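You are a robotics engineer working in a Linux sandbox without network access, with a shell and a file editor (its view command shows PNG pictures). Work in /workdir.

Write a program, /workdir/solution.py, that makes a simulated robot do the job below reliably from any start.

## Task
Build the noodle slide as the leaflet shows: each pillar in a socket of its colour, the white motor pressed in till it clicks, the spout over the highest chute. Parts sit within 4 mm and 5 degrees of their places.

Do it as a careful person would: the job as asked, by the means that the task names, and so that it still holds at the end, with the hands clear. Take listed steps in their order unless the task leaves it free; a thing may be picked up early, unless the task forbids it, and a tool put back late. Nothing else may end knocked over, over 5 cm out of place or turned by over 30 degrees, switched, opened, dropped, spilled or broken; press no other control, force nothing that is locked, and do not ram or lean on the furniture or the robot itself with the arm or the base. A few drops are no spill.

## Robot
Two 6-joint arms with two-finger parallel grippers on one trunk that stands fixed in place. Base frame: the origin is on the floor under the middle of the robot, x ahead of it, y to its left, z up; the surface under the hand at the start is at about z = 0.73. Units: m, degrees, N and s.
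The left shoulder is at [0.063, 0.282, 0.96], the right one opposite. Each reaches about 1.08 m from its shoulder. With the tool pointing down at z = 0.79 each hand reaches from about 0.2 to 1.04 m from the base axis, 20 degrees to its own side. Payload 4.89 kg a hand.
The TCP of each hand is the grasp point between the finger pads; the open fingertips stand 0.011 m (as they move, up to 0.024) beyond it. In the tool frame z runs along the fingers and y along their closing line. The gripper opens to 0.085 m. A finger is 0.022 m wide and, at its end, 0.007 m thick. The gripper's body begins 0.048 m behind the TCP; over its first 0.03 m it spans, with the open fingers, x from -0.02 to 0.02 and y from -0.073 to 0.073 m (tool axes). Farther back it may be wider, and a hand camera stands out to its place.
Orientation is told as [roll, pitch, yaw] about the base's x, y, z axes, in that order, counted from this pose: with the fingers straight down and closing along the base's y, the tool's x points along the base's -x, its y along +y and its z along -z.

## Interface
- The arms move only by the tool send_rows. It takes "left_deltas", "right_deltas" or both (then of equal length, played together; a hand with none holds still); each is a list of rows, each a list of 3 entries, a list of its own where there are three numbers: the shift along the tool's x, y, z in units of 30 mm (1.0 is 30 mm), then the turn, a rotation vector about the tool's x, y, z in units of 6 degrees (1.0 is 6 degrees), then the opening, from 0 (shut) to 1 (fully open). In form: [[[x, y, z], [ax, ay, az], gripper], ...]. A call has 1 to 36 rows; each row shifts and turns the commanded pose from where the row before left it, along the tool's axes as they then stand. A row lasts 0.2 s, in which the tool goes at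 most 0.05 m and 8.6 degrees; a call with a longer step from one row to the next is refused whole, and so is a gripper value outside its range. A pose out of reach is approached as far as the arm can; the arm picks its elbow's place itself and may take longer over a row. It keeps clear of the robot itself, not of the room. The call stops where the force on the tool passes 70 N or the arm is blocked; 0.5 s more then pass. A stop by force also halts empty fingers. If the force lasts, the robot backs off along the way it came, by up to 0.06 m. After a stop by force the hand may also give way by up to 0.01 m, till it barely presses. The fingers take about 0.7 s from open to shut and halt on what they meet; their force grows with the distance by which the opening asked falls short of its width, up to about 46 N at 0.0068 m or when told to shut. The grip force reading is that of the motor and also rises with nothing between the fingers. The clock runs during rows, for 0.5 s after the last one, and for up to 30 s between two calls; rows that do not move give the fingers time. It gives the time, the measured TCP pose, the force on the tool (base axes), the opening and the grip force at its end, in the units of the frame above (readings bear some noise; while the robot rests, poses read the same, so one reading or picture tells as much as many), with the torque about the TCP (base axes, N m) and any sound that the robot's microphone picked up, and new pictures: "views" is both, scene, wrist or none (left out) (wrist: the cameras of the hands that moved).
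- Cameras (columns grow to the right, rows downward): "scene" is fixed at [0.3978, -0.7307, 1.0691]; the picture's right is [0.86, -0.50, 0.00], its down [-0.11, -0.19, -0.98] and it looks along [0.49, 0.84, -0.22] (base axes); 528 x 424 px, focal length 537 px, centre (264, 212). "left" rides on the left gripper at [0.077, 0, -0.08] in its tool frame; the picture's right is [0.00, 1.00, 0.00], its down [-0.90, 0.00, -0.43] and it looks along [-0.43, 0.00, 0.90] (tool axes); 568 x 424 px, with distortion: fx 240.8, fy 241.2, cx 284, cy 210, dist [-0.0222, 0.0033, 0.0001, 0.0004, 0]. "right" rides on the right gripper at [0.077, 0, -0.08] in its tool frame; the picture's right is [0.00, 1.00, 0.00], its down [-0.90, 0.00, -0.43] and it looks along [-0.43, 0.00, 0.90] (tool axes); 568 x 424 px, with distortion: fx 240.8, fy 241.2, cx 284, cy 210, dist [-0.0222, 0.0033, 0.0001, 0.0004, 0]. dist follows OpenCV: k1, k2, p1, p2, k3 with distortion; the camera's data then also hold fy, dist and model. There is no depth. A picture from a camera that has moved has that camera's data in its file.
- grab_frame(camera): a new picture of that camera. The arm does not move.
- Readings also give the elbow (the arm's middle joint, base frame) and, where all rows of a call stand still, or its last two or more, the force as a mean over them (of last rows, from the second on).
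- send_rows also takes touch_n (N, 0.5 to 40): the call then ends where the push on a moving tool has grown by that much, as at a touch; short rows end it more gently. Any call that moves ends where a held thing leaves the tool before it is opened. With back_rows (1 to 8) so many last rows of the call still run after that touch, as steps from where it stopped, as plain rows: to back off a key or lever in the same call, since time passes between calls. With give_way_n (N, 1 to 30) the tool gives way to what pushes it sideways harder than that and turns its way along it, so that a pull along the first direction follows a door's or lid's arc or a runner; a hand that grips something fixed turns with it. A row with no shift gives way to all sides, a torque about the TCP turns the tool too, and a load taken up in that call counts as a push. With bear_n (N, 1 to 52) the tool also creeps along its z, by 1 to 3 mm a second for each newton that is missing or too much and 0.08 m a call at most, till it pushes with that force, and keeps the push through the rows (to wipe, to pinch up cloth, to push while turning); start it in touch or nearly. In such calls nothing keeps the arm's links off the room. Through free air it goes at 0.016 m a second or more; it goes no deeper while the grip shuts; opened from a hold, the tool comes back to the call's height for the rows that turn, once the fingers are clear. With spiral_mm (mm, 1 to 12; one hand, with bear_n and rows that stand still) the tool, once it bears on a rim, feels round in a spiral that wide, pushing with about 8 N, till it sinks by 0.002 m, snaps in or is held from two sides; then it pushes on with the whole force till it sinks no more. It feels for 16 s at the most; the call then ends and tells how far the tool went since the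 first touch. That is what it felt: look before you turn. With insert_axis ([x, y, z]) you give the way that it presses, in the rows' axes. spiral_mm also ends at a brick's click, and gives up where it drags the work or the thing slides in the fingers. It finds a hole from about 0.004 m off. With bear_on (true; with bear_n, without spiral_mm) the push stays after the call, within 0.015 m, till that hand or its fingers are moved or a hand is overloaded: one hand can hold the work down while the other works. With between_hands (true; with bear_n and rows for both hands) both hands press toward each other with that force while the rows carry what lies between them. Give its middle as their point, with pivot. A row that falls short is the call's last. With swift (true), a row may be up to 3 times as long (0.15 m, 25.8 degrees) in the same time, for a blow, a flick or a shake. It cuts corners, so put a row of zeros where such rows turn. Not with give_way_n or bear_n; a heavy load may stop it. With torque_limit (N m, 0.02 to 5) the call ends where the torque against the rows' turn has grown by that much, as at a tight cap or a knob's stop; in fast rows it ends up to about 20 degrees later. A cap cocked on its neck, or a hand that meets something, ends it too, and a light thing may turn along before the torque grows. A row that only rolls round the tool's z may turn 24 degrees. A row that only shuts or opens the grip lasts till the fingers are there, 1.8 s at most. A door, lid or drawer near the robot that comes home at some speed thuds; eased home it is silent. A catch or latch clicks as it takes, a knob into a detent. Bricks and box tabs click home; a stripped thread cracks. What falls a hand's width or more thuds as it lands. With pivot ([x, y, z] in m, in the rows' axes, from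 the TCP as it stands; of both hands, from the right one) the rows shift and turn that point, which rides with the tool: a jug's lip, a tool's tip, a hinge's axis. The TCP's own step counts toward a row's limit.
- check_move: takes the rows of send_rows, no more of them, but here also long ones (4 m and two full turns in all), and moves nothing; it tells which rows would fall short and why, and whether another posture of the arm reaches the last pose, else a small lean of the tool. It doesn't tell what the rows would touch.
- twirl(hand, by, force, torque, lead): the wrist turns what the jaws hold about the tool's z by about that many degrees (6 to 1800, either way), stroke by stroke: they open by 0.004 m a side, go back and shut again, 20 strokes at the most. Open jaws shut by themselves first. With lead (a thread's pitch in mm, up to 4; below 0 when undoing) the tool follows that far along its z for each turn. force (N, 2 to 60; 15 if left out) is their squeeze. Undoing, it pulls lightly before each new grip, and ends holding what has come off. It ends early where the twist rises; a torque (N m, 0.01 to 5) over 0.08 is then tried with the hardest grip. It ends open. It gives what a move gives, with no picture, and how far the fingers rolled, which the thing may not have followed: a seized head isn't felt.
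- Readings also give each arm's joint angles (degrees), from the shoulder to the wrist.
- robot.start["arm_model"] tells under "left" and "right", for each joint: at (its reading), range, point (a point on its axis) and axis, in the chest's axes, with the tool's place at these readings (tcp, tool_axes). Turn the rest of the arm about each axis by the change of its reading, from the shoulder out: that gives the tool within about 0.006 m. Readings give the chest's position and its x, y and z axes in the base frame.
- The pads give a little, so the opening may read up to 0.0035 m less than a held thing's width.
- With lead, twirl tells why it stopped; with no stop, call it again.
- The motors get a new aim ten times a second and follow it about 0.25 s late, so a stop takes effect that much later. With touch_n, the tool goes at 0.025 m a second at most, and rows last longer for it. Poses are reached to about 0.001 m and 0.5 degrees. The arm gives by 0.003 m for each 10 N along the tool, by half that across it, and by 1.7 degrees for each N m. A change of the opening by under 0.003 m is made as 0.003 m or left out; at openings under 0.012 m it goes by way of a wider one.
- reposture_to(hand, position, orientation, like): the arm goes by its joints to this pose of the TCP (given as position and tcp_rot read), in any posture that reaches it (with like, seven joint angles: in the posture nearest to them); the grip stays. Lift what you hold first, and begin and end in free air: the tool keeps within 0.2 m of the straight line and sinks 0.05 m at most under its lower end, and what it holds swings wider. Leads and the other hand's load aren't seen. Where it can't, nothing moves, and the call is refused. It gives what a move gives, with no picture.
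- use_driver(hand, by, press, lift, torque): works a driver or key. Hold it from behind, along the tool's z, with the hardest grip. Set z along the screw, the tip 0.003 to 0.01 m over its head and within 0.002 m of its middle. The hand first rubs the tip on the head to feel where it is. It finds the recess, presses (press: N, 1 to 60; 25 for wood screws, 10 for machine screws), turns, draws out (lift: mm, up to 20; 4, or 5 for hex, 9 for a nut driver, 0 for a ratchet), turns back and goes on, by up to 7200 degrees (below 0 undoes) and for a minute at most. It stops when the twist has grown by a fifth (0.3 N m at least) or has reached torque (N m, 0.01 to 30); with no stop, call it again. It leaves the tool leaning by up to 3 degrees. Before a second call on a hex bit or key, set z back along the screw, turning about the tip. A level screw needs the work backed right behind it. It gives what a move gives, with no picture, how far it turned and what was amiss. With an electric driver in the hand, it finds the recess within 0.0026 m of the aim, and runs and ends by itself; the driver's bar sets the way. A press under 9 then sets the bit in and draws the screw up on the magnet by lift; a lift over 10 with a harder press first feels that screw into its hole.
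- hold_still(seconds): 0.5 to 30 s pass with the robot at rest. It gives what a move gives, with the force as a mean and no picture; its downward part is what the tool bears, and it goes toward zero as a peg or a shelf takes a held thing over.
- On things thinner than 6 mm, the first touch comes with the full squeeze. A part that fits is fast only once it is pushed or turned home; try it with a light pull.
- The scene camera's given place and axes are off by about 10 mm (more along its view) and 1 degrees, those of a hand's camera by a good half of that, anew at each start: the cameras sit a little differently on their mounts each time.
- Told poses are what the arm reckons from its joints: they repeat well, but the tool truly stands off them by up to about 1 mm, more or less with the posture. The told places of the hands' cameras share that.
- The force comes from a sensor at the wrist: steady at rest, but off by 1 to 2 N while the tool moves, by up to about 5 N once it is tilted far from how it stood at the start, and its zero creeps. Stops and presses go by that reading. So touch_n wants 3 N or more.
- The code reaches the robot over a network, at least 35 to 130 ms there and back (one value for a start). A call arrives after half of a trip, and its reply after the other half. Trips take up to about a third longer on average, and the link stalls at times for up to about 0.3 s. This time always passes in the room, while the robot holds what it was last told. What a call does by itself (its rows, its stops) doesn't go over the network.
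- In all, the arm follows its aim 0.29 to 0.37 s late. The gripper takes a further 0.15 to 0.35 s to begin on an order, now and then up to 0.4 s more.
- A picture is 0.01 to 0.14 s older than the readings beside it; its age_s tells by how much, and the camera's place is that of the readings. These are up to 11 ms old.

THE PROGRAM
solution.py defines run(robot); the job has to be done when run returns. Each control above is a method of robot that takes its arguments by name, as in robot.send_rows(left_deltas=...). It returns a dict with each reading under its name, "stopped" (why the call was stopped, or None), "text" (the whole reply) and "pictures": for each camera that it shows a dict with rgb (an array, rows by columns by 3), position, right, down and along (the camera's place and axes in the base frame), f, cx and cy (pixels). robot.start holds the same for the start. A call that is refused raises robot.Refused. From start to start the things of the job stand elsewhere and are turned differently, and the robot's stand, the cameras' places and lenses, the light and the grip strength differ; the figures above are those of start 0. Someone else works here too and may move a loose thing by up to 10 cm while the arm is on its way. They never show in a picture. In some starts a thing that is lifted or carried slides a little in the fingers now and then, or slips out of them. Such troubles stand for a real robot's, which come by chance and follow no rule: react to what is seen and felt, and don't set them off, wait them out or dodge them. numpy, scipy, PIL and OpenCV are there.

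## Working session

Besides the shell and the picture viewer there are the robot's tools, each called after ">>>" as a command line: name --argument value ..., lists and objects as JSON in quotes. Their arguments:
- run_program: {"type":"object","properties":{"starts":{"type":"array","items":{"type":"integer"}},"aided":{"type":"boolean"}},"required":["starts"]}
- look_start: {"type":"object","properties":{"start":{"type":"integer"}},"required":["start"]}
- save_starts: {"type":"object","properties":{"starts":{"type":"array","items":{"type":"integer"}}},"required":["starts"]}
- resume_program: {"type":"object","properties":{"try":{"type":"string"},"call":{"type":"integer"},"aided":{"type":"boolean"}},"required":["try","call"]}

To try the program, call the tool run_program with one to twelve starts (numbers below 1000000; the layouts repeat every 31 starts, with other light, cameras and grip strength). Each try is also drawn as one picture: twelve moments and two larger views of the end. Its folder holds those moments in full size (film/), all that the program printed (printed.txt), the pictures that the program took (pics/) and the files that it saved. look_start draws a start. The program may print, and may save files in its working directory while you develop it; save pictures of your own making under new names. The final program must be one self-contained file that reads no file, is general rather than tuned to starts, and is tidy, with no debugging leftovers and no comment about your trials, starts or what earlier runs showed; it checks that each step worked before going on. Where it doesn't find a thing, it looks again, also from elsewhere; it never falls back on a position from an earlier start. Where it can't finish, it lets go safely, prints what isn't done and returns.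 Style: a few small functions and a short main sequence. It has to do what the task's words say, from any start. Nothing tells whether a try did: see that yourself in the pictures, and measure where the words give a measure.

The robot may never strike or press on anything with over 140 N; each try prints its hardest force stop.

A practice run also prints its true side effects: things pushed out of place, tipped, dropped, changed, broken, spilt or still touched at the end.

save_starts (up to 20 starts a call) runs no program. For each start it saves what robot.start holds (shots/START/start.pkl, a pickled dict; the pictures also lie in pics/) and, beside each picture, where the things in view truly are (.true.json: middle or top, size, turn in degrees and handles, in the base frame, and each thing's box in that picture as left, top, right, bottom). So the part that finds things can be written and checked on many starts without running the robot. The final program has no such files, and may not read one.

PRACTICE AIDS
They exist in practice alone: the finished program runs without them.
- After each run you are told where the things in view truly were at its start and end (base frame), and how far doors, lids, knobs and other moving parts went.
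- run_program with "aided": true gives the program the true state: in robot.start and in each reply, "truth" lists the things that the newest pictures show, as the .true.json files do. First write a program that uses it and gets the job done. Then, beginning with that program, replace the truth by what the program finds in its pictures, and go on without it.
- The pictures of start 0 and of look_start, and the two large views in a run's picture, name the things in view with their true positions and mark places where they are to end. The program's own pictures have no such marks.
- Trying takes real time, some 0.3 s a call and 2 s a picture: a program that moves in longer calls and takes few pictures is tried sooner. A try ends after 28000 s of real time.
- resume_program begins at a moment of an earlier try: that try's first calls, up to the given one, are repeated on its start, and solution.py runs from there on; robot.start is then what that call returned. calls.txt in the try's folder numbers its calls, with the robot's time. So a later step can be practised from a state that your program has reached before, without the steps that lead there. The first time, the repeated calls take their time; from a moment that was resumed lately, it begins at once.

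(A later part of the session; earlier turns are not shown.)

```bash
cd /workdir && cat src/e_find.py src/h_site.py
```

```text
# ---------------------------------------------------------------- finding things

CELL, MAP_CORNER, MAP_SHAPE, MAP_RIM = 0.004, np.array([0.35, -0.75]), (225, 400), 70
FOUND = 0.18
LEVELS, FALLEN_DOUBT, FALLEN_HANDICAP = (0, 12, 26, 42), (8,) * 6, 0.08


def solids_of(things, *but):
    return [solid for thing in things if thing not in but for solid in thing.solids]


def agreement(thing, views, others):
    """How well the pictures show the thing's colours where they should; 0 to 1, or None if it is not in sight."""
    if not thing.swatches:
        return 1.0
    solids = thing.solids + others
    points = carried(thing.pose, np.vstack([rows[:60, 0] for rows in thing.swatches.values()]))
    seen = {colour: [] for colour in thing.swatches}
    for view in views:
        eye, pixels = view.camera[:3, 3], view.project(points)[0]
        reach, index = cast(eye, unit(points - eye), solids)
        shown = (reach < FAR) & (index < len(thing.shape)) & (view.sample(view.open, pixels) > 0)
        colours = np.array([solid.colour for solid in solids])[index]
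        for colour in seen:
            seen[colour] += list(view.sample(view.colours[colour], pixels[shown & (colours == colour)]) / 255)
    shares = [np.mean(values) + 0.01 for values in seen.values() if len(values) > 4]
    return np.exp(np.mean(np.log(shares))) if shares else None


class ColourMap:
    """Level slices of space, telling how well the pictures agree on a colour there that no known thing explains."""

    def __init__(self, views, known):
        self.views, self.slices = views, {}
        hulls = [corners(solid) for solid in known if solid.role != "paint" and solid.colour not in ("wood", "board")]
        self.free = [view.open.copy() for view in views]
        for view, free in zip(views, self.free):
            for hull in hulls:
                pixels, depth = view.project(hull)
                if depth.min() > 0.02:
                    outline = cv2.convexHull(np.rint(pixels).astype(np.int32))
                    cv2.polylines(cv2.fillConvexPoly(free, outline, 0), [outline], True, 0, 2)

    def slice(self, colour, level):
        if (colour, level) not in self.slices:
            total, count = np.zeros(MAP_SHAPE, np.float32), np.full(MAP_SHAPE, 1.5, np.float32)
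            plane = np.array([[0, CELL, MAP_CORNER[0]], [CELL, 0, MAP_CORNER[1]], [0, 0, level * CELL], [0, 0, 1]])
            for view, free in zip(self.views, self.free):
                warp = view.lens @ np.linalg.inv(view.camera)[:3] @ plane
                ahead = np.add.outer(np.arange(MAP_SHAPE[0]) * warp[2, 1], np.arange(MAP_SHAPE[1]) * warp[2, 0]) + warp[2, 2] > 0.05
                seen, value = (cv2.warpPerspective(image, warp, MAP_SHAPE[::-1], flags=cv2.WARP_INVERSE_MAP)
                               for image in (free, view.colours[colour]))
                count += seen * ahead
                total += seen * ahead * value
            self.slices[colour, level] = np.pad(total / count / 255, MAP_RIM, "edge")
        return self.slices[colour, level]

    def likeness(self, thing, pose):
        """For each cell, how much it looks as if the thing, turned and raised as in the pose, had its middle there."""
        factors = []
        for colour, rows in thing.swatches.items():
            points = carried(pose, rows[rows[:, 1] @ pose[2, :3] > 0.6, 0][:24]) - carried(pose, thing.middle) * (1, 1, 0)
            if len(points) > 2:
                cells = np.rint(points / CELL).astype(int) + (MAP_RIM, MAP_RIM, 0)
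                factors.append(sum(self.slice(colour, z)[x:x + MAP_SHAPE[0], y:y + MAP_SHAPE[1]] for x, y, z in cells) / len(cells))
        score = np.prod(factors, 0) ** (1 / len(factors))
        return score - 0.85 * cv2.blur(score, (int(1.5 * thing.size / CELL) | 1,) * 2)

    def candidates(self, thing, rest, levels, count):
        """The likeliest poses of the thing when it rests in this way at one of the levels (mm), best first."""
        found = []
        upright = thing.round and abs(rest[2, 2]) > 0.99
        turns = spins(1 if upright else int(np.clip(thing.size / 0.002, 16, 60)))
        for turn, level in itertools.product(turns[angle(turns[:, :3, 0], RING[0]) <= thing.leeway], levels):
            pose = shifted(turn @ rest, (TABLE_Z + level * MM) * UP)
            score = self.likeness(thing, pose)
            peaks = np.argwhere((score == cv2.dilate(score, np.ones((7, 7)))) & (score > max(0.01, 0.25 * score.max())))
            for cell in peaks[np.argsort(-score[tuple(peaks.T)])[:count]]:
                shift = MAP_CORNER + cell * CELL - carried(pose, thing.middle)[0, :2]
                found.append((score[tuple(cell)], shifted(pose, (*shift, 0))))
        return [pose for _, pose in sorted(found, key=lambda pair: -pair[0])]


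def merit(thing, views, others):
    """How well the edges and colours in the pictures bear out the thing's pose; 0 to 1."""
    edges = [view.edges(thing, others + thing.solids) for view in views]
    aligned = sum(view.alignment(thing.pose, *lines, np.zeros((1, 3)))[0] for view, lines in zip(views, edges))
    return max(aligned, 0) / sum([len(points) + 15 for points, _ in edges], 1e-9) * (agreement(thing, views, others) or 0) ** 0.25


def in_sight(thing, views, others):
    """Whether the pictures show enough of the thing's place to judge by."""
    edges = sum(len(view.edges(thing, others + thing.solids)[0]) for view in views)
    return edges > 50 and agreement(thing, views, others) is not None


def settle(thing, views, others, doubt, reaches=(6, 4, 2, 2)):
    """Fits the thing about its middle, in the base's axes. Returns the merit of that."""
    pivot = np.eye(4)
    pivot[:3, :3], pivot[:3, 3] = thing.pose[:3, :3].T, thing.middle
    fit(thing, views, others, doubt, reaches, pivot)
    return merit(thing, views, others)


def belied(thing, views, others, doubt, least):
    """Fits the thing to the pictures if they show its place, and tells whether they speak against it."""
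    return in_sight(thing, views, others) and settle(thing, views, others, doubt, (8, 4, 2, 2)) < least and in_sight(thing, views, others)


def scan(thing, views, others, poses, shifts, count=1):
    """Of a row of poses, each with all the shifts, those at which the thing's edges suit the pictures best."""
    scores, peaks = np.zeros((len(poses), len(shifts))), []
    for view in views:
        points, tangents = (rows[::len(rows) // 120 + 1] for rows in view.edges(thing, others + thing.solids, anywhere=True))
        scores += [view.alignment(pose, points, tangents, shifts) for pose in poses]
    for _ in range(count):
        best, shift = np.unravel_index(scores.argmax(), scores.shape)
        peaks.append(shifted(poses[best], shifts[shift]))
        scores[max(best - 2, 0):best + 3, length(shifts - shifts[shift]) < 0.004] = -np.inf
    return peaks


def nudge(thing, views, others):
    """Slides and turns the thing a little on the table, to where its edges suit the pictures best."""
    steps = [0] if thing.round and thing.pose[2, 2] > 0.99 else np.arange(-4, 5) * np.degrees(0.003 / thing.size)
    poses = shifted(frame(turn=np.outer(steps, UP)) @ shifted(thing.pose, -thing.centre), thing.centre)
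    thing.pose, = scan(thing, views, others, poses, np.mgrid[-20:21:2, -20:21:2, :1].reshape(3, -1).T * MM)


def facing(views, thing, others, count=6):
    """The views that show a thing best."""
    points = carried(thing.pose, thing.points[::len(thing.points) // 12])

    def clarity(view):
        eye, (pixels, depth) = view.camera[:3, 3], view.project(points)
        shown = view.sample(view.open, pixels) * (cast(eye, unit(points - eye), [TABLE] + others)[0] > length(points - eye) - 0.01)
        return np.mean((0.1 + shown) / depth / (1 + (length(pixels - view.centre) / 250) ** 4))
    return sorted(views, key=clarity, reverse=True)[:count]


def distinct(thing, poses, others, count):
    """The first of the poses that differ from one another and leave the others their room."""
    kept, places = [], []
    for pose in poses:
        marks = carried(pose, thing.middle + thing.size * np.array([0 * UP, UP, (not thing.round, 0, 0)]))
        if len(kept) < count and all(length(marks - old).max() > 0.01 + 0.2 * thing.size for old in places):
            if distance(marks[0], others) > 0.004:
                kept.append(pose)
                places.append(marks)
    return kept


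def search(things, views, others, fallen=False, least=FOUND):
    """Looks all over the pictures for things of one kind, and gives a pose to each one that it finds."""
    for thing in things:
        known = others + solids_of(things)
        colours, best = ColourMap(views, known), (least, None)
        ways = [(rest, [0], 14 if thing.size < 0.07 else 6, thing.doubt, 0) for rest in thing.rests]
        ways += [(fall, LEVELS, 3, FALLEN_DOUBT, FALLEN_HANDICAP) for fall in thing.falls if fallen]
        guesses = [(pose, doubt, handicap) for rest, levels, tries, doubt, handicap in ways
                   for pose in distinct(thing, colours.candidates(thing, rest, levels, tries), known, tries)]
        for thing.pose, doubt, handicap in guesses + [(thing.last_seen, thing.doubt, 0)] * (thing.last_seen is not None):
            clear = facing(views, thing, known)
            nudge(thing, clear, known)
            score = settle(thing, clear, known, doubt) - handicap
            if score > best[0] and distance(thing.centre, known) > 0.004:
                best = score, thing.pose
        thing.merit, thing.pose = best


def find_rack(rack, feet, views, others):
    """Puts the rack where most of its holes lie under the feet of the parts and its edges show best."""
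    holes, options = np.array([place for place, _ in rack.holes]) * (MM, MM, 0), {}
    for (a, b), (p, q) in itertools.product(itertools.combinations(feet, 2), itertools.permutations(holes, 2)):
        if abs(length((b - a)[:2]) - length(q - p)) < 0.005:
            pose = frame(turn=np.degrees(np.arctan2(*(b - a)[1::-1]) - np.arctan2(*(q - p)[1::-1])) * UP)
            pose = shifted(pose, ((a + b) / 2 - carried(pose, (p + q) / 2)[0]) * (1, 1, 0) + TABLE_Z * UP)
            misses = length((carried(pose, holes)[:, None] - feet)[..., :2])
            key = tuple(np.where(misses.min(0) < 0.008, misses.argmin(0), -1))
            options[key] = min(options.get(key, (np.inf,)), (np.minimum(misses.min(0), 0.008).sum(), pose), key=lambda pair: pair[0])
    best = FOUND, None
    likely = [pose for _, pose in sorted(options.values(), key=lambda pair: pair[0])[:6]]
    for rack.pose in likely + [rack.last_seen] * (rack.last_seen is not None):
        score = settle(rack, facing(views, rack, others, 8), others, rack.doubt)
        best = max(best, (score, rack.pose), key=lambda pair: pair[0])
    rack.merit, rack.pose = best


# ---------------------------------------------------------------- the table and what is known of it

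SURE = 0.3


class Site:
    """The hands and the things, and ways to get about and look at them."""

    def __init__(self, robot):
        self.hands = [Hand(robot, side) for side in ("right", "left")]
        self.kit, self.dice = make_kit(), np.random.default_rng(0)
        self.tub = self.kit["tub"][0]
        self.racks = [make_rack("pillar rack", (-254, -115, 0), (26, 115, RACK_TOP), RACK_HOLES, -164),
                      make_rack("chute rack", (-130, -75, 0), (130, 75, CHUTE_RACK_TOP), CHUTE_HOLES, 130)]
        self.things = [thing for group in self.kit.values() for thing in group] + self.racks
        self.area, self.lost, self.unsure = None, [], []

    def solids(self, *but):
        return [TABLE] + solids_of(self.things, *but)

    def loose(self):
        return [thing for thing in self.things if isinstance(thing, Part) and thing.pose is not None and thing.carrier is None]

    def obstacles(self, hand, *but):
        other = self.hands[hand is self.hands[0]]
        ghosts = [solid for thing in self.things if thing.pose is None for solid in thing.ghost]
        return self.solids(hand.held, *but) + ghosts + [rod(130, -30, 500, "any", shifted(np.eye(4), other.home[:3, 3]))]

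    def clicked(self):
        return any(hand.clicked for hand in self.hands)

    def headroom(self):
        """A block that stands for everything whose place is not known."""
        tops = [carried(rest, thing.points)[:, 2].max() for thing in self.things if thing.pose is None or thing in self.unsure
                for rest in ([thing.local] if thing.carrier is self.tub else thing.rests)]
        return TABLE._replace(high=TABLE.high + max(tops + [0.055]) * UP)

    def free_spots(self, part, turn):
        """Places of the table and of the racks where the part has room when it rests turned in this way."""
        outline = carried(turn, part.hull[::3, :3]) - carried(turn, part.middle) * (1, 1, 0)
        found = []
        for rack in [None] + [rack for rack in self.racks if rack.pose is not None]:
            board, = posed(rack.pose, [rack.bare]) if rack else [self.area]
            across = 0.8 * outline @ board.pose[:3, :3]
            low, high = board.low - across.min(0), board.high - across.max(0)
            if (low < high)[:2].all():
                grid = carried(board.pose, np.mgrid[low[0]:high[0]:0.02, low[1]:high[1]:0.02, :1].reshape(3, -1).T + board.high[2] * UP)
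                found += zip(grid, distance(grid[:, None] + outline, solids_of(self.things, part, rack), 0.07).min(1))
        spots = []
        for spot, gap in sorted(found, key=lambda pair: length(pair[0][:2] - (0.65, 0)) - 8 * pair[1]):
            if gap > 0.025 and len(spots) < 10 and all(length(spot - other) > 0.09 for other in spots):
                spots.append(spot)
        return [spot + turn[2, 3] * UP - turn[:3, :3] @ part.middle * (1, 1, 0) for spot in spots]

    def fall_risk(self, part, tools):
        """How bad a fall of the held part would be at each pose of the tool: worse from high up and near the table's edge."""
        centres = carried(tools @ part.local, part.middle)[:, 0]
        inside = np.minimum(centres - self.area.low, self.area.high - centres)[:, :2].min(1)
        return 0.3 + 5 * (centres[:, 2] - TABLE_Z) + 12 * np.maximum(0.1 - inside, 0)

    def travel(self, hand, goal, opening=None):
        """Takes the hand to the goal, with the other hand out of the way."""
        other = self.hands[hand is self.hands[0]]
        if goal is not hand.home and length(other.pose[:3, 3] - other.home[:3, 3]) > 0.02:
            self.travel(other, other.home)
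        solids, block, hull = self.obstacles(hand), self.headroom(), hand.hull()
        if opening is not None and opening < hand.width:
            hand.set_fingers(opening)
            hull = hand.hull()
        if room(hand.arm, hand.arm.joints(np.array([hand.pose, goal])), hull, [block]).min() > 0:
            solids.append(block)
        risk = functools.partial(self.fall_risk, hand.held) if hand.held else None
        hand.follow(route(hand.arm, hand.pose, goal, hull, solids, self.dice, risk))
        if opening is not None:
            hand.set_fingers(opening)

    def look(self, hands, points, away, earlier, but=(), ceiling=None):
        """A new picture of the points, from a side that the earlier ones lack; by the first hand that can take it."""
        cameras = viewpoints(points.mean(0), away)
        for hand in hands:
            costs, joints = view_costs(hand, cameras, points, self.solids(hand.held, *but), earlier)
            hull = hand.hull() if hand.held else np.vstack([hand.hull(), guarded_hull(FULL_OPENING)])
            solids = self.obstacles(hand) + [ceiling or self.headroom()]
            order = np.argsort(costs)[:np.isfinite(costs).sum()]
            for batch in np.split(order, range(60, len(order), 60)):
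                roomy = batch[room(hand.arm, joints[batch], hull, solids) > 0.015]
                if len(roomy):
                    self.travel(hand, hand.arm.chain(joints[roomy[0]])[0], None if hand.held else FULL_OPENING)
                    return hand.picture()
        raise Trouble("no place to look from")

    def look_at(self, hands, thing, away, earlier):
        low = TABLE._replace(high=TABLE.high + 0.06 * UP)
        points = carried(thing.pose, thing.points[thing.points @ thing.pose[2, :3] >= thing.middle @ thing.pose[2, :3]][::3])
        return self.look(hands, points, away, earlier, [thing], low)

    def look_round(self, hands, place, away, views, count=1):
        """Adds pictures of a place and its surroundings to the views, as far as they can be had."""
        for _ in range(count):
            with contextlib.suppress(Trouble):
                views.append(self.look(hands, place + 0.09 * RING[::4], away, views))

    def nearest_hands(self, place):
        return sorted(self.hands, key=lambda hand: hand.held is not None or length(hand.pose[:3, 3] - place) / FAR)

    def sweep(self, hand, places, away, views):
        for x, y in places:
            if (y > 0.08) == (hand.side == "left"):
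                self.look_round([hand], (x, y, TABLE_Z + 0.03), away, views)

    def calibrate(self, hand, views):
        """Finds how the hand's camera really sits, from its pictures of the tub."""
        own = [view for view in views if view.hand is hand]
        return fit(self.tub, own, self.solids(self.tub), LEVEL_DOUBT, (16, 10, 6, 4, 3, 2, 2), hand=hand) > 0.5

    def get_acquainted(self, start):
        """Finds the tub from high up, tunes both cameras on it and then finds everything else."""
        views = [View(start["pictures"][hand.side], hand) for hand in self.hands]
        for hand in self.hands:
            hand.move(shifted(hand.pose, max(1.07 - hand.pose[2, 3], 0) * UP), 0.03)
        for hand in self.hands * 3:
            self.sweep(hand, [(0.75, 0.4), (0.8, 0.12), (0.75, -0.3), (0.8, 0.0)], 0.36, views)
            if self.tub.pose is None:
                search([self.tub], views, [], least=0.1)
            if self.tub.pose is not None:
                self.look_round([hand], self.tub.pose[:3, 3] + 0.04 * UP, 0.3, views, 3)
                hand.tuned = self.calibrate(hand, views)
                if not hand.tuned:
                    hand.mount, self.tub.pose = CAMERA_MOUNT, None
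            if self.tub.pose is not None and all(hand.tuned for hand in self.hands):
                break
        else:
            raise Trouble("the tub was not found")
        self.take_stock(views, ("leaflet", "black", "blue", "white"))
        views = self.survey(views)
        for hand in self.hands:
            self.calibrate(hand, views)
        self.mark_area()

    def mark_area(self):
        """Notes the part of the table that is known to be there, as things stand on it."""
        points = np.vstack([thing.centre if isinstance(thing, Part) else carried(thing.pose, thing.points)
                            for thing in self.things if thing.pose is not None]) / MM
        self.area = box((*points.min(0)[:2], 0), (*points.max(0)[:2], TABLE_Z / MM), "board")

    def confirm(self, things, views):
        """Fits the things that stand free to the pictures, and gives up those that are not where they were."""
        for thing in things:
            if thing.pose is not None and thing.carrier is None:
                others = self.solids(thing)
                thing.merit = settle(thing, facing(views, thing, others), others, thing.doubt)
                if thing.merit < SURE:
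                    self.lose(thing)

    def take_stock(self, views, kinds, fallen=False):
        """Searches the pictures for all things of these kinds whose places they do not bear out."""
        self.confirm([thing for kind in kinds for thing in self.kit[kind]] + self.racks, views)
        for kind in kinds:
            search([thing for thing in self.kit[kind] if thing.local is None], views, self.solids(), fallen)

    def survey(self, views=(), fallen=False):
        """Looks the whole table over, from new sides each time, until nothing is missing."""
        views = list(views)
        places = [(x, y) for x, ys in ((0.62, (-0.05, -0.38, 0.2, 0.5)), (0.97, (-0.4, -0.08, 0.5, 0.2))) for y in ys]
        for attempt in range(3):
            for hand in sorted(self.hands, key=lambda hand: -length(hand.pose[:3, 3] - hand.home[:3, 3])):
                self.sweep(hand, places, 0.27, views)
            self.take_stock(views, self.kit, fallen or attempt > 0)
            self.unsure = []
            doubtful = [part for part in self.loose() if part.merit < SURE]
            for part in doubtful:
                self.look_round(self.nearest_hands(part.centre), part.centre, 0.17, views, 3)
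            if doubtful:
                self.take_stock(views, self.kit, fallen or attempt > 0)
            if all(thing.pose is not None for thing in self.things if thing not in self.racks):
                break
        self.find_racks(views)
        self.lost = []
        return views

    def lose(self, thing):
        """Gives up the thing's pose. Till it is found, the arms keep clear of where it stood with all that it carries."""
        thing.last_seen, thing.ghost = thing.pose, solids_of([other for other in self.things if thing in (other, other.carrier)])
        if thing.carrier in self.hands:
            thing.last_seen, thing.ghost = shifted(thing.pose, (TABLE_Z - thing.pose[2, 3]) * UP), []
            thing.carrier.held = None
        thing.pose = None
        self.lost.append(thing)

    def find(self, thing):
        """Looks for a lost thing, first round where it was last and then all over, as others may have moved too."""
        views, self.unsure = [], self.loose()
        if thing.last_seen is not None:
            place = carried(thing.last_seen, thing.middle)[0]
            self.look_round(self.nearest_hands(place), place, 0.22, views, 4)
            turned = thing.last_seen @ spins(1 if thing.round or not views else 72)
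            thing.last_seen = max(turned, key=lambda pose: merit(thing.moved(pose), views, self.solids(thing)))
            thing.pose = None if isinstance(thing, Part) else thing.last_seen
        self.survey(views, fallen=True)

    def find_racks(self, views):
        for rack, kinds, feet in zip(self.racks, (("riser", *SOCKETS), ("chute",)), ([0], [-0.035, 0.035])):
            if rack.pose is None:
                standing = [thing for kind in kinds for thing in self.kit[kind] if thing.pose is not None and thing.carrier is None]
                feet = [carried(thing.pose, np.array([x, 0, 0]))[0] for thing in standing for x in feet]
                find_rack(rack, np.array(feet), views, self.solids())
```

```bash
cd /workdir && cat src/f_plan.py src/g_hand.py
```

```text
# ---------------------------------------------------------------- planning

HOVER, LIFT = 0.06, 0.026
SLACKS = (0.018, 0.008, 0.004)  # by how much the open fingers are wider than the part: as a rule, and in tight places


def backed(tools, by):
    return shifted(tools, -by * tools[..., :3, 2])


def room(arm, joints, hull, solids, up_to=0.04):
    """The least gap between the solids and the hand or arm, for each set of joint angles."""
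    tools, links = arm.chain(joints)
    centres = np.concatenate([carried(tools, hull[:, :3]), links], 1)
    return clearance(centres, np.append(hull[:, 3], LINK_RADII + 0.01), solids, up_to)


def guarded_hull(opening):
    """The hand's hull, wider by a margin that grows from the fingertips back."""
    hull = hand_hull(opening).copy()
    hull[:, 3] += np.clip((-0.008 - hull[:, 2]) * 0.08, 0, 0.007)
    return hull


def tool_costs(arm, tools, width, slack, rise, solids):
    """The cost of taking a part or leaving it at each pose of the tool; inf where that can't be."""
    costs, hull = np.full(len(tools), np.inf), guarded_hull(width)
    index = np.flatnonzero((tools[:, 2, :3] @ hull[:, :3].T + tools[:, 2, 3:] - hull[:, 3]).min(1) > TABLE_Z)
    tools = tools[index]
    stages = [(tools, width + slack), (tools, width), (shifted(tools, rise * UP), width),
              (backed(tools, HOVER), width + slack), (backed(tools, HOVER / 2), width + slack)]
    joints = arm.joints(np.array([tools_ for tools_, _ in stages]))
    alive = np.flatnonzero(arm.allowed(joints).all(0) & (np.ptp(joints, axis=0).max(1) < 0.8))
    gaps = np.full(len(tools), 0.012)
    for (_, opening), stage in zip(stages, joints):
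        gaps[alive] = np.minimum(gaps[alive], room(arm, stage[alive], guarded_hull(opening), solids, 0.012))
        alive = alive[gaps[alive] > 0.0005]
    elbow, bend, roll = joints[..., 2].min(0), joints[0, :, 4], joints[0, :, 5]
    strain = 3 * np.maximum(1 - elbow / 0.6, 0) + 0.5 * np.cos(bend) ** 2 + 0.15 * roll ** 2 + 2 * (1 + tools[:, 2, 2])
    costs[index[alive]] = (strain + 3 * (1 - gaps / 0.012) ** 2)[alive]
    return costs


def grip_costs(arm, part, poses, grips, slack, solids):
    """The cost of each grip for each pose of the part."""
    costs = np.empty((len(poses), len(grips)))
    for width in set(grips["width"]):
        tools = (poses[:, None] @ grips["pose"][grips["width"] == width]).reshape(-1, 4, 4)
        costs[:, grips["width"] == width] = tool_costs(arm, tools, width, slack, part.depth + LIFT, solids).reshape(len(poses), -1)
    return costs


def leg(arm, start, end):
    """Joint angles from start to end, in steps of a third of what the tool may do in a row."""
    tools = arm.chain(np.linspace(start, end, 9))[0]
    steps = max(length(np.diff(tools[:, :3, 3], axis=0)).max() / 0.015, length(turn_between(tools[:-1], tools[1:])).max() / 2.6)
    return np.linspace(start, end, int(8 * steps) + 2)


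def stepping_stones(arm, ends, dice):
    """Joint angles of the two ends of a way, of poses above and between them and of others high over the table."""
    tools = [shifted(tool, rise * UP + pull * unit((arm.base - tool[:3, 3]) * (1, 1, 0)))
             for tool in ends for rise in (0.04, 0.09, 0.15, 0.22, 0.3) for pull in (0, 0.25 * rise, 0.7 * rise)]
    tools += [backed(tool, by) for tool in ends for by in (0.05, 0.12)]
    tools += [shifted(tool, rise * UP + pull * unit((arm.base - tool[:3, 3]) * (1, 1, 0)))
              for tool in arm.chain(np.linspace(*arm.joints(np.array(ends)), 5)[1:-1])[0]
              for rise in (0, 0.05, 0.1, 0.17) for pull in (-0.07, 0, 0.07)]
    for _ in range(16):
        tool = ends[dice.integers(2)] @ frame(turn=dice.normal(0, 15, 3))
        tool[:3, 3] = dice.uniform((0.45, -0.4, 0.95), (0.85, 0.5, 1.3))
        tools.append(tool)
    joints = arm.joints(np.array(tools))
    return np.vstack([arm.joints(np.array(ends)), joints[arm.allowed(joints)]])


def route(arm, start, goal, hull, solids, dice, risk=None):
    """Tool poses, one for each row, along a short way with room to spare; given a risk for each pose, a slow and safe one."""
    nodes = stepping_stones(arm, [start, goal], dice)
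    gaps = room(arm, nodes, hull, solids)
    ends, tight = np.array([start, goal])[:, :3, 3], np.minimum(gaps[:2] - 0.001, 0.002)

    def free(joints, gaps):
        return gaps > np.where(length(arm.chain(joints)[0][:, None, :3, 3] - ends) < 0.08, tight, 0.002).min(1)
    nodes = nodes[free(nodes, gaps)]
    costs = 0.15 + length((nodes[:, None] - nodes) * (1, 1, 0.6, 0.4, 0.4, 0.2))
    if risk:
        risks = risk(arm.chain(nodes)[0])
        costs *= (risks[:, None] + risks) / 2
    legs = {}
    while True:
        spent, before = dijkstra(costs, indices=1, return_predecessors=True)
        if np.isinf(spent[0]):
            raise Trouble("no free way for the arm")
        path = [0]
        while path[-1] != 1:
            path.append(before[path[-1]])
        pairs = list(zip(path, path[1:]))
        fresh = [pair for pair in pairs if pair not in legs]
        if not fresh:
            break
        for a, b in fresh:
            joints = leg(arm, nodes[a], nodes[b])
            gaps = room(arm, joints, hull, solids)
            nearness = 0.12 * (1 - gaps / 0.04) ** 2 + np.maximum(1 - gaps / 0.02, 0) ** 2
            costs[a, b] = costs[b, a] = costs[a, b] + nearness.sum() if free(joints, gaps).all() else np.inf
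            legs[a, b], legs[b, a] = (joints, gaps), (joints[::-1], gaps[::-1])
    poses = []
    for joints, gaps in (legs[pair] for pair in pairs):
        index = 0
        while index < len(joints) - 1:
            index = min(index + int(np.clip(gaps[index:index + 5].min() / 0.009, 1, 2 if risk else 3)), len(joints) - 1)
            poses.append(arm.chain(joints[index])[0])
        poses += poses[-1:] * (1 if gaps[-1] > 0.03 else 2)
    return poses


def viewpoints(point, away):
    """Camera poses from which a point shows above the fingers."""
    leans = [np.eye(4)] + [spin @ frame(turn=(0, lean, 0)) for lean in (18, 36, 54) for spin in spins(10)]
    aimed = np.array([lean @ TOOL_DOWN @ frame((0, 0, -share * away / MM)) for share in (1, 1.3, 1.7, 2.3) for lean in leans])
    return shifted(aimed[:, None] @ spins(12) @ frame(turn=(-12, 0, 0)), point)


def view_costs(hand, cameras, points, blinds, earlier):
    """How poor each camera pose is for seeing the points anew. Also gives the joint angles."""
    point, eyes = points.mean(0), cameras[:, 0, :3, 3]
    hidden = [np.mean(cast(eye, unit(points - eye), blinds)[0] < length(points - eye) - 0.003) for eye in eyes]
    away = length(eyes - point)
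    costs = (6 * np.array(hidden) + 3 * np.log(away / away.min()) + (angle(eyes - point, UP) / 50) ** 2)[:, None]
    tools = cameras @ np.linalg.inv(hand.mount)
    for view in earlier:
        if view.sample(view.open, view.project(point)[0]):
            same_side = np.exp(-(angle(eyes - point, view.camera[:3, 3] - point) / 25) ** 2)
            same_turn = np.exp(-(angle(tools[..., :3, 1], view.tool[:3, 1]) / 55) ** 2) * (view.hand is hand)
            costs = costs + 2 * (same_side[:, None] + same_turn) * min(1, 1.3 * away.min() / length(view.camera[:3, 3] - point)) ** 2
    joints = hand.arm.joints(tools)
    costs = costs + length((joints - hand.arm.joints(hand.pose)) * (1, 1, 0.6, 0.6, 0.6, 0.3)) + 2 * (1 + tools[..., 2, 2])
    return np.where(hand.arm.allowed(joints) & (joints[..., 2] > 0.3), costs, np.inf).ravel(), joints.reshape(-1, 6)


# ---------------------------------------------------------------- moving a hand

class Hand:
    """An arm with its gripper and camera. Its pose is that of the tool."""

    def __init__(self, robot, side):
        self.robot, self.side, self.arm = robot, side, Arm(side, robot.start)
        self.home = frame((450, 600 if side == "left" else -600, 1150)) @ TOOL_DOWN
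        self.mount, self.tuned, self.tints = CAMERA_MOUNT, False, []
        self.opening, self.clicked, self.fumbles = FULL_OPENING, False, 0
        self.held = self.span = self.slack = None
        self.read(robot.start)

    def read(self, reply):
        self.pose = np.eye(4)
        self.pose[:3, :3] = Rotation.from_euler("xyz", reply[self.side + "_tcp_rot"], degrees=True).as_matrix() @ TOOL_DOWN[:3, :3]
        self.pose[:3, 3] = reply[self.side + "_position"]
        self.width, self.force = reply[self.side + "_width"], np.array(reply[self.side + "_contact_force"])
        self.clicked |= bool(re.search("heard.*(snap|click)", reply["text"]))

    def picture(self):
        return View(self.robot.grab_frame(camera=self.side)["pictures"][self.side], self)

    def send(self, poses, **options):
        """Leads the tool through the poses, one in each row. Returns why it was stopped, or None."""
        poses = np.array([self.pose, *poses])
        shifts = np.einsum("ni,nij->nj", np.diff(poses[:, :3, 3], axis=0), poses[:-1, :3, :3]) / 0.03
        turns = turn_between(poses[:-1], poses[1:]) / 6
        rows = [[shift, turn, self.opening / FULL_OPENING] for shift, turn in zip(shifts.round(5).tolist(), turns.round(5).tolist())]
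        for first in range(0, len(rows), 36):
            try:
                reply = self.robot.send_rows(**{self.side + "_deltas": rows[first:first + 36]}, **options)
            except self.robot.Refused as refusal:
                raise Trouble(f"a move was refused: {refusal}") from refusal
            self.read(reply)
            if reply["stopped"]:
                return reply["stopped"]
        return None

    def follow(self, poses):
        stopped = self.send(poses)
        if stopped or length(self.pose[:3, 3] - poses[-1][:3, 3]) > 0.008:
            raise Trouble(f"the {self.side} hand did not arrive: {stopped or 'out of reach'}")

    def line(self, goal, step):
        """Poses along the straight way to the goal, and two more to come to rest."""
        shift, turn = goal[:3, 3] - self.pose[:3, 3], turn_between(self.pose, goal)
        count = int(max(length(shift) / step, length(turn) / 4)) + 1
        shares = np.minimum(np.arange(1, count + 3) / count, 1)[:, None]
        return list(shifted(self.pose @ frame(turn=shares * turn), shares * shift))

    def move(self, goal, step=0.015):
        self.follow(self.line(goal, step))

    def adjust(self, goal):
        """Moves to a goal nearby, unless the tool is as good as there."""
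        for _ in range(2):
            if length(goal[:3, 3] - self.pose[:3, 3]) > 0.0006 or length(turn_between(self.pose, goal)) > 0.3:
                self.move(goal, 0.005)

    def feel(self, goal, force, step):
        """Goes straight toward the goal till it pushes with the force. Returns how far short it ended."""
        self.send(self.line(goal, step), touch_n=force)
        return length(goal[:3, 3] - self.pose[:3, 3])

    def above(self, goal):
        return self.pose[2, 3] - goal[2, 3]

    def bear_down(self, force, rows, **options):
        self.send([self.pose] * rows, bear_n=force, insert_axis=(-self.pose[2, :3]).tolist(), **options)

    def ease(self, unloaded):
        """Gives way till the force is as it was in free air."""
        for _ in range(4):
            if length(self.force - unloaded) > 4:
                self.send([shifted(self.pose, 0.0002 * (self.force - unloaded))] * 2)

    def set_fingers(self, opening):
        self.opening = opening
        if abs(opening - self.width) > 0.002:
            self.send([self.pose] * 5)

    def hull(self):
        """Spheres that fill the hand and what it holds, in the tool's frame."""
        hull = guarded_hull(self.width)
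        if self.held:
            hull = np.vstack([hull, np.c_[carried(self.held.local, self.held.hull[:, :3]), self.held.hull[:, 3]]])
        return hull

    def withdraw(self, opening):
        """Opens the fingers and draws them back."""
        self.set_fingers(opening)
        self.move(backed(self.pose, HOVER), 0.01)

    def let_go(self):
        part, self.held = self.held, None
        part.ride(None)
        self.withdraw(self.span + self.slack)
```

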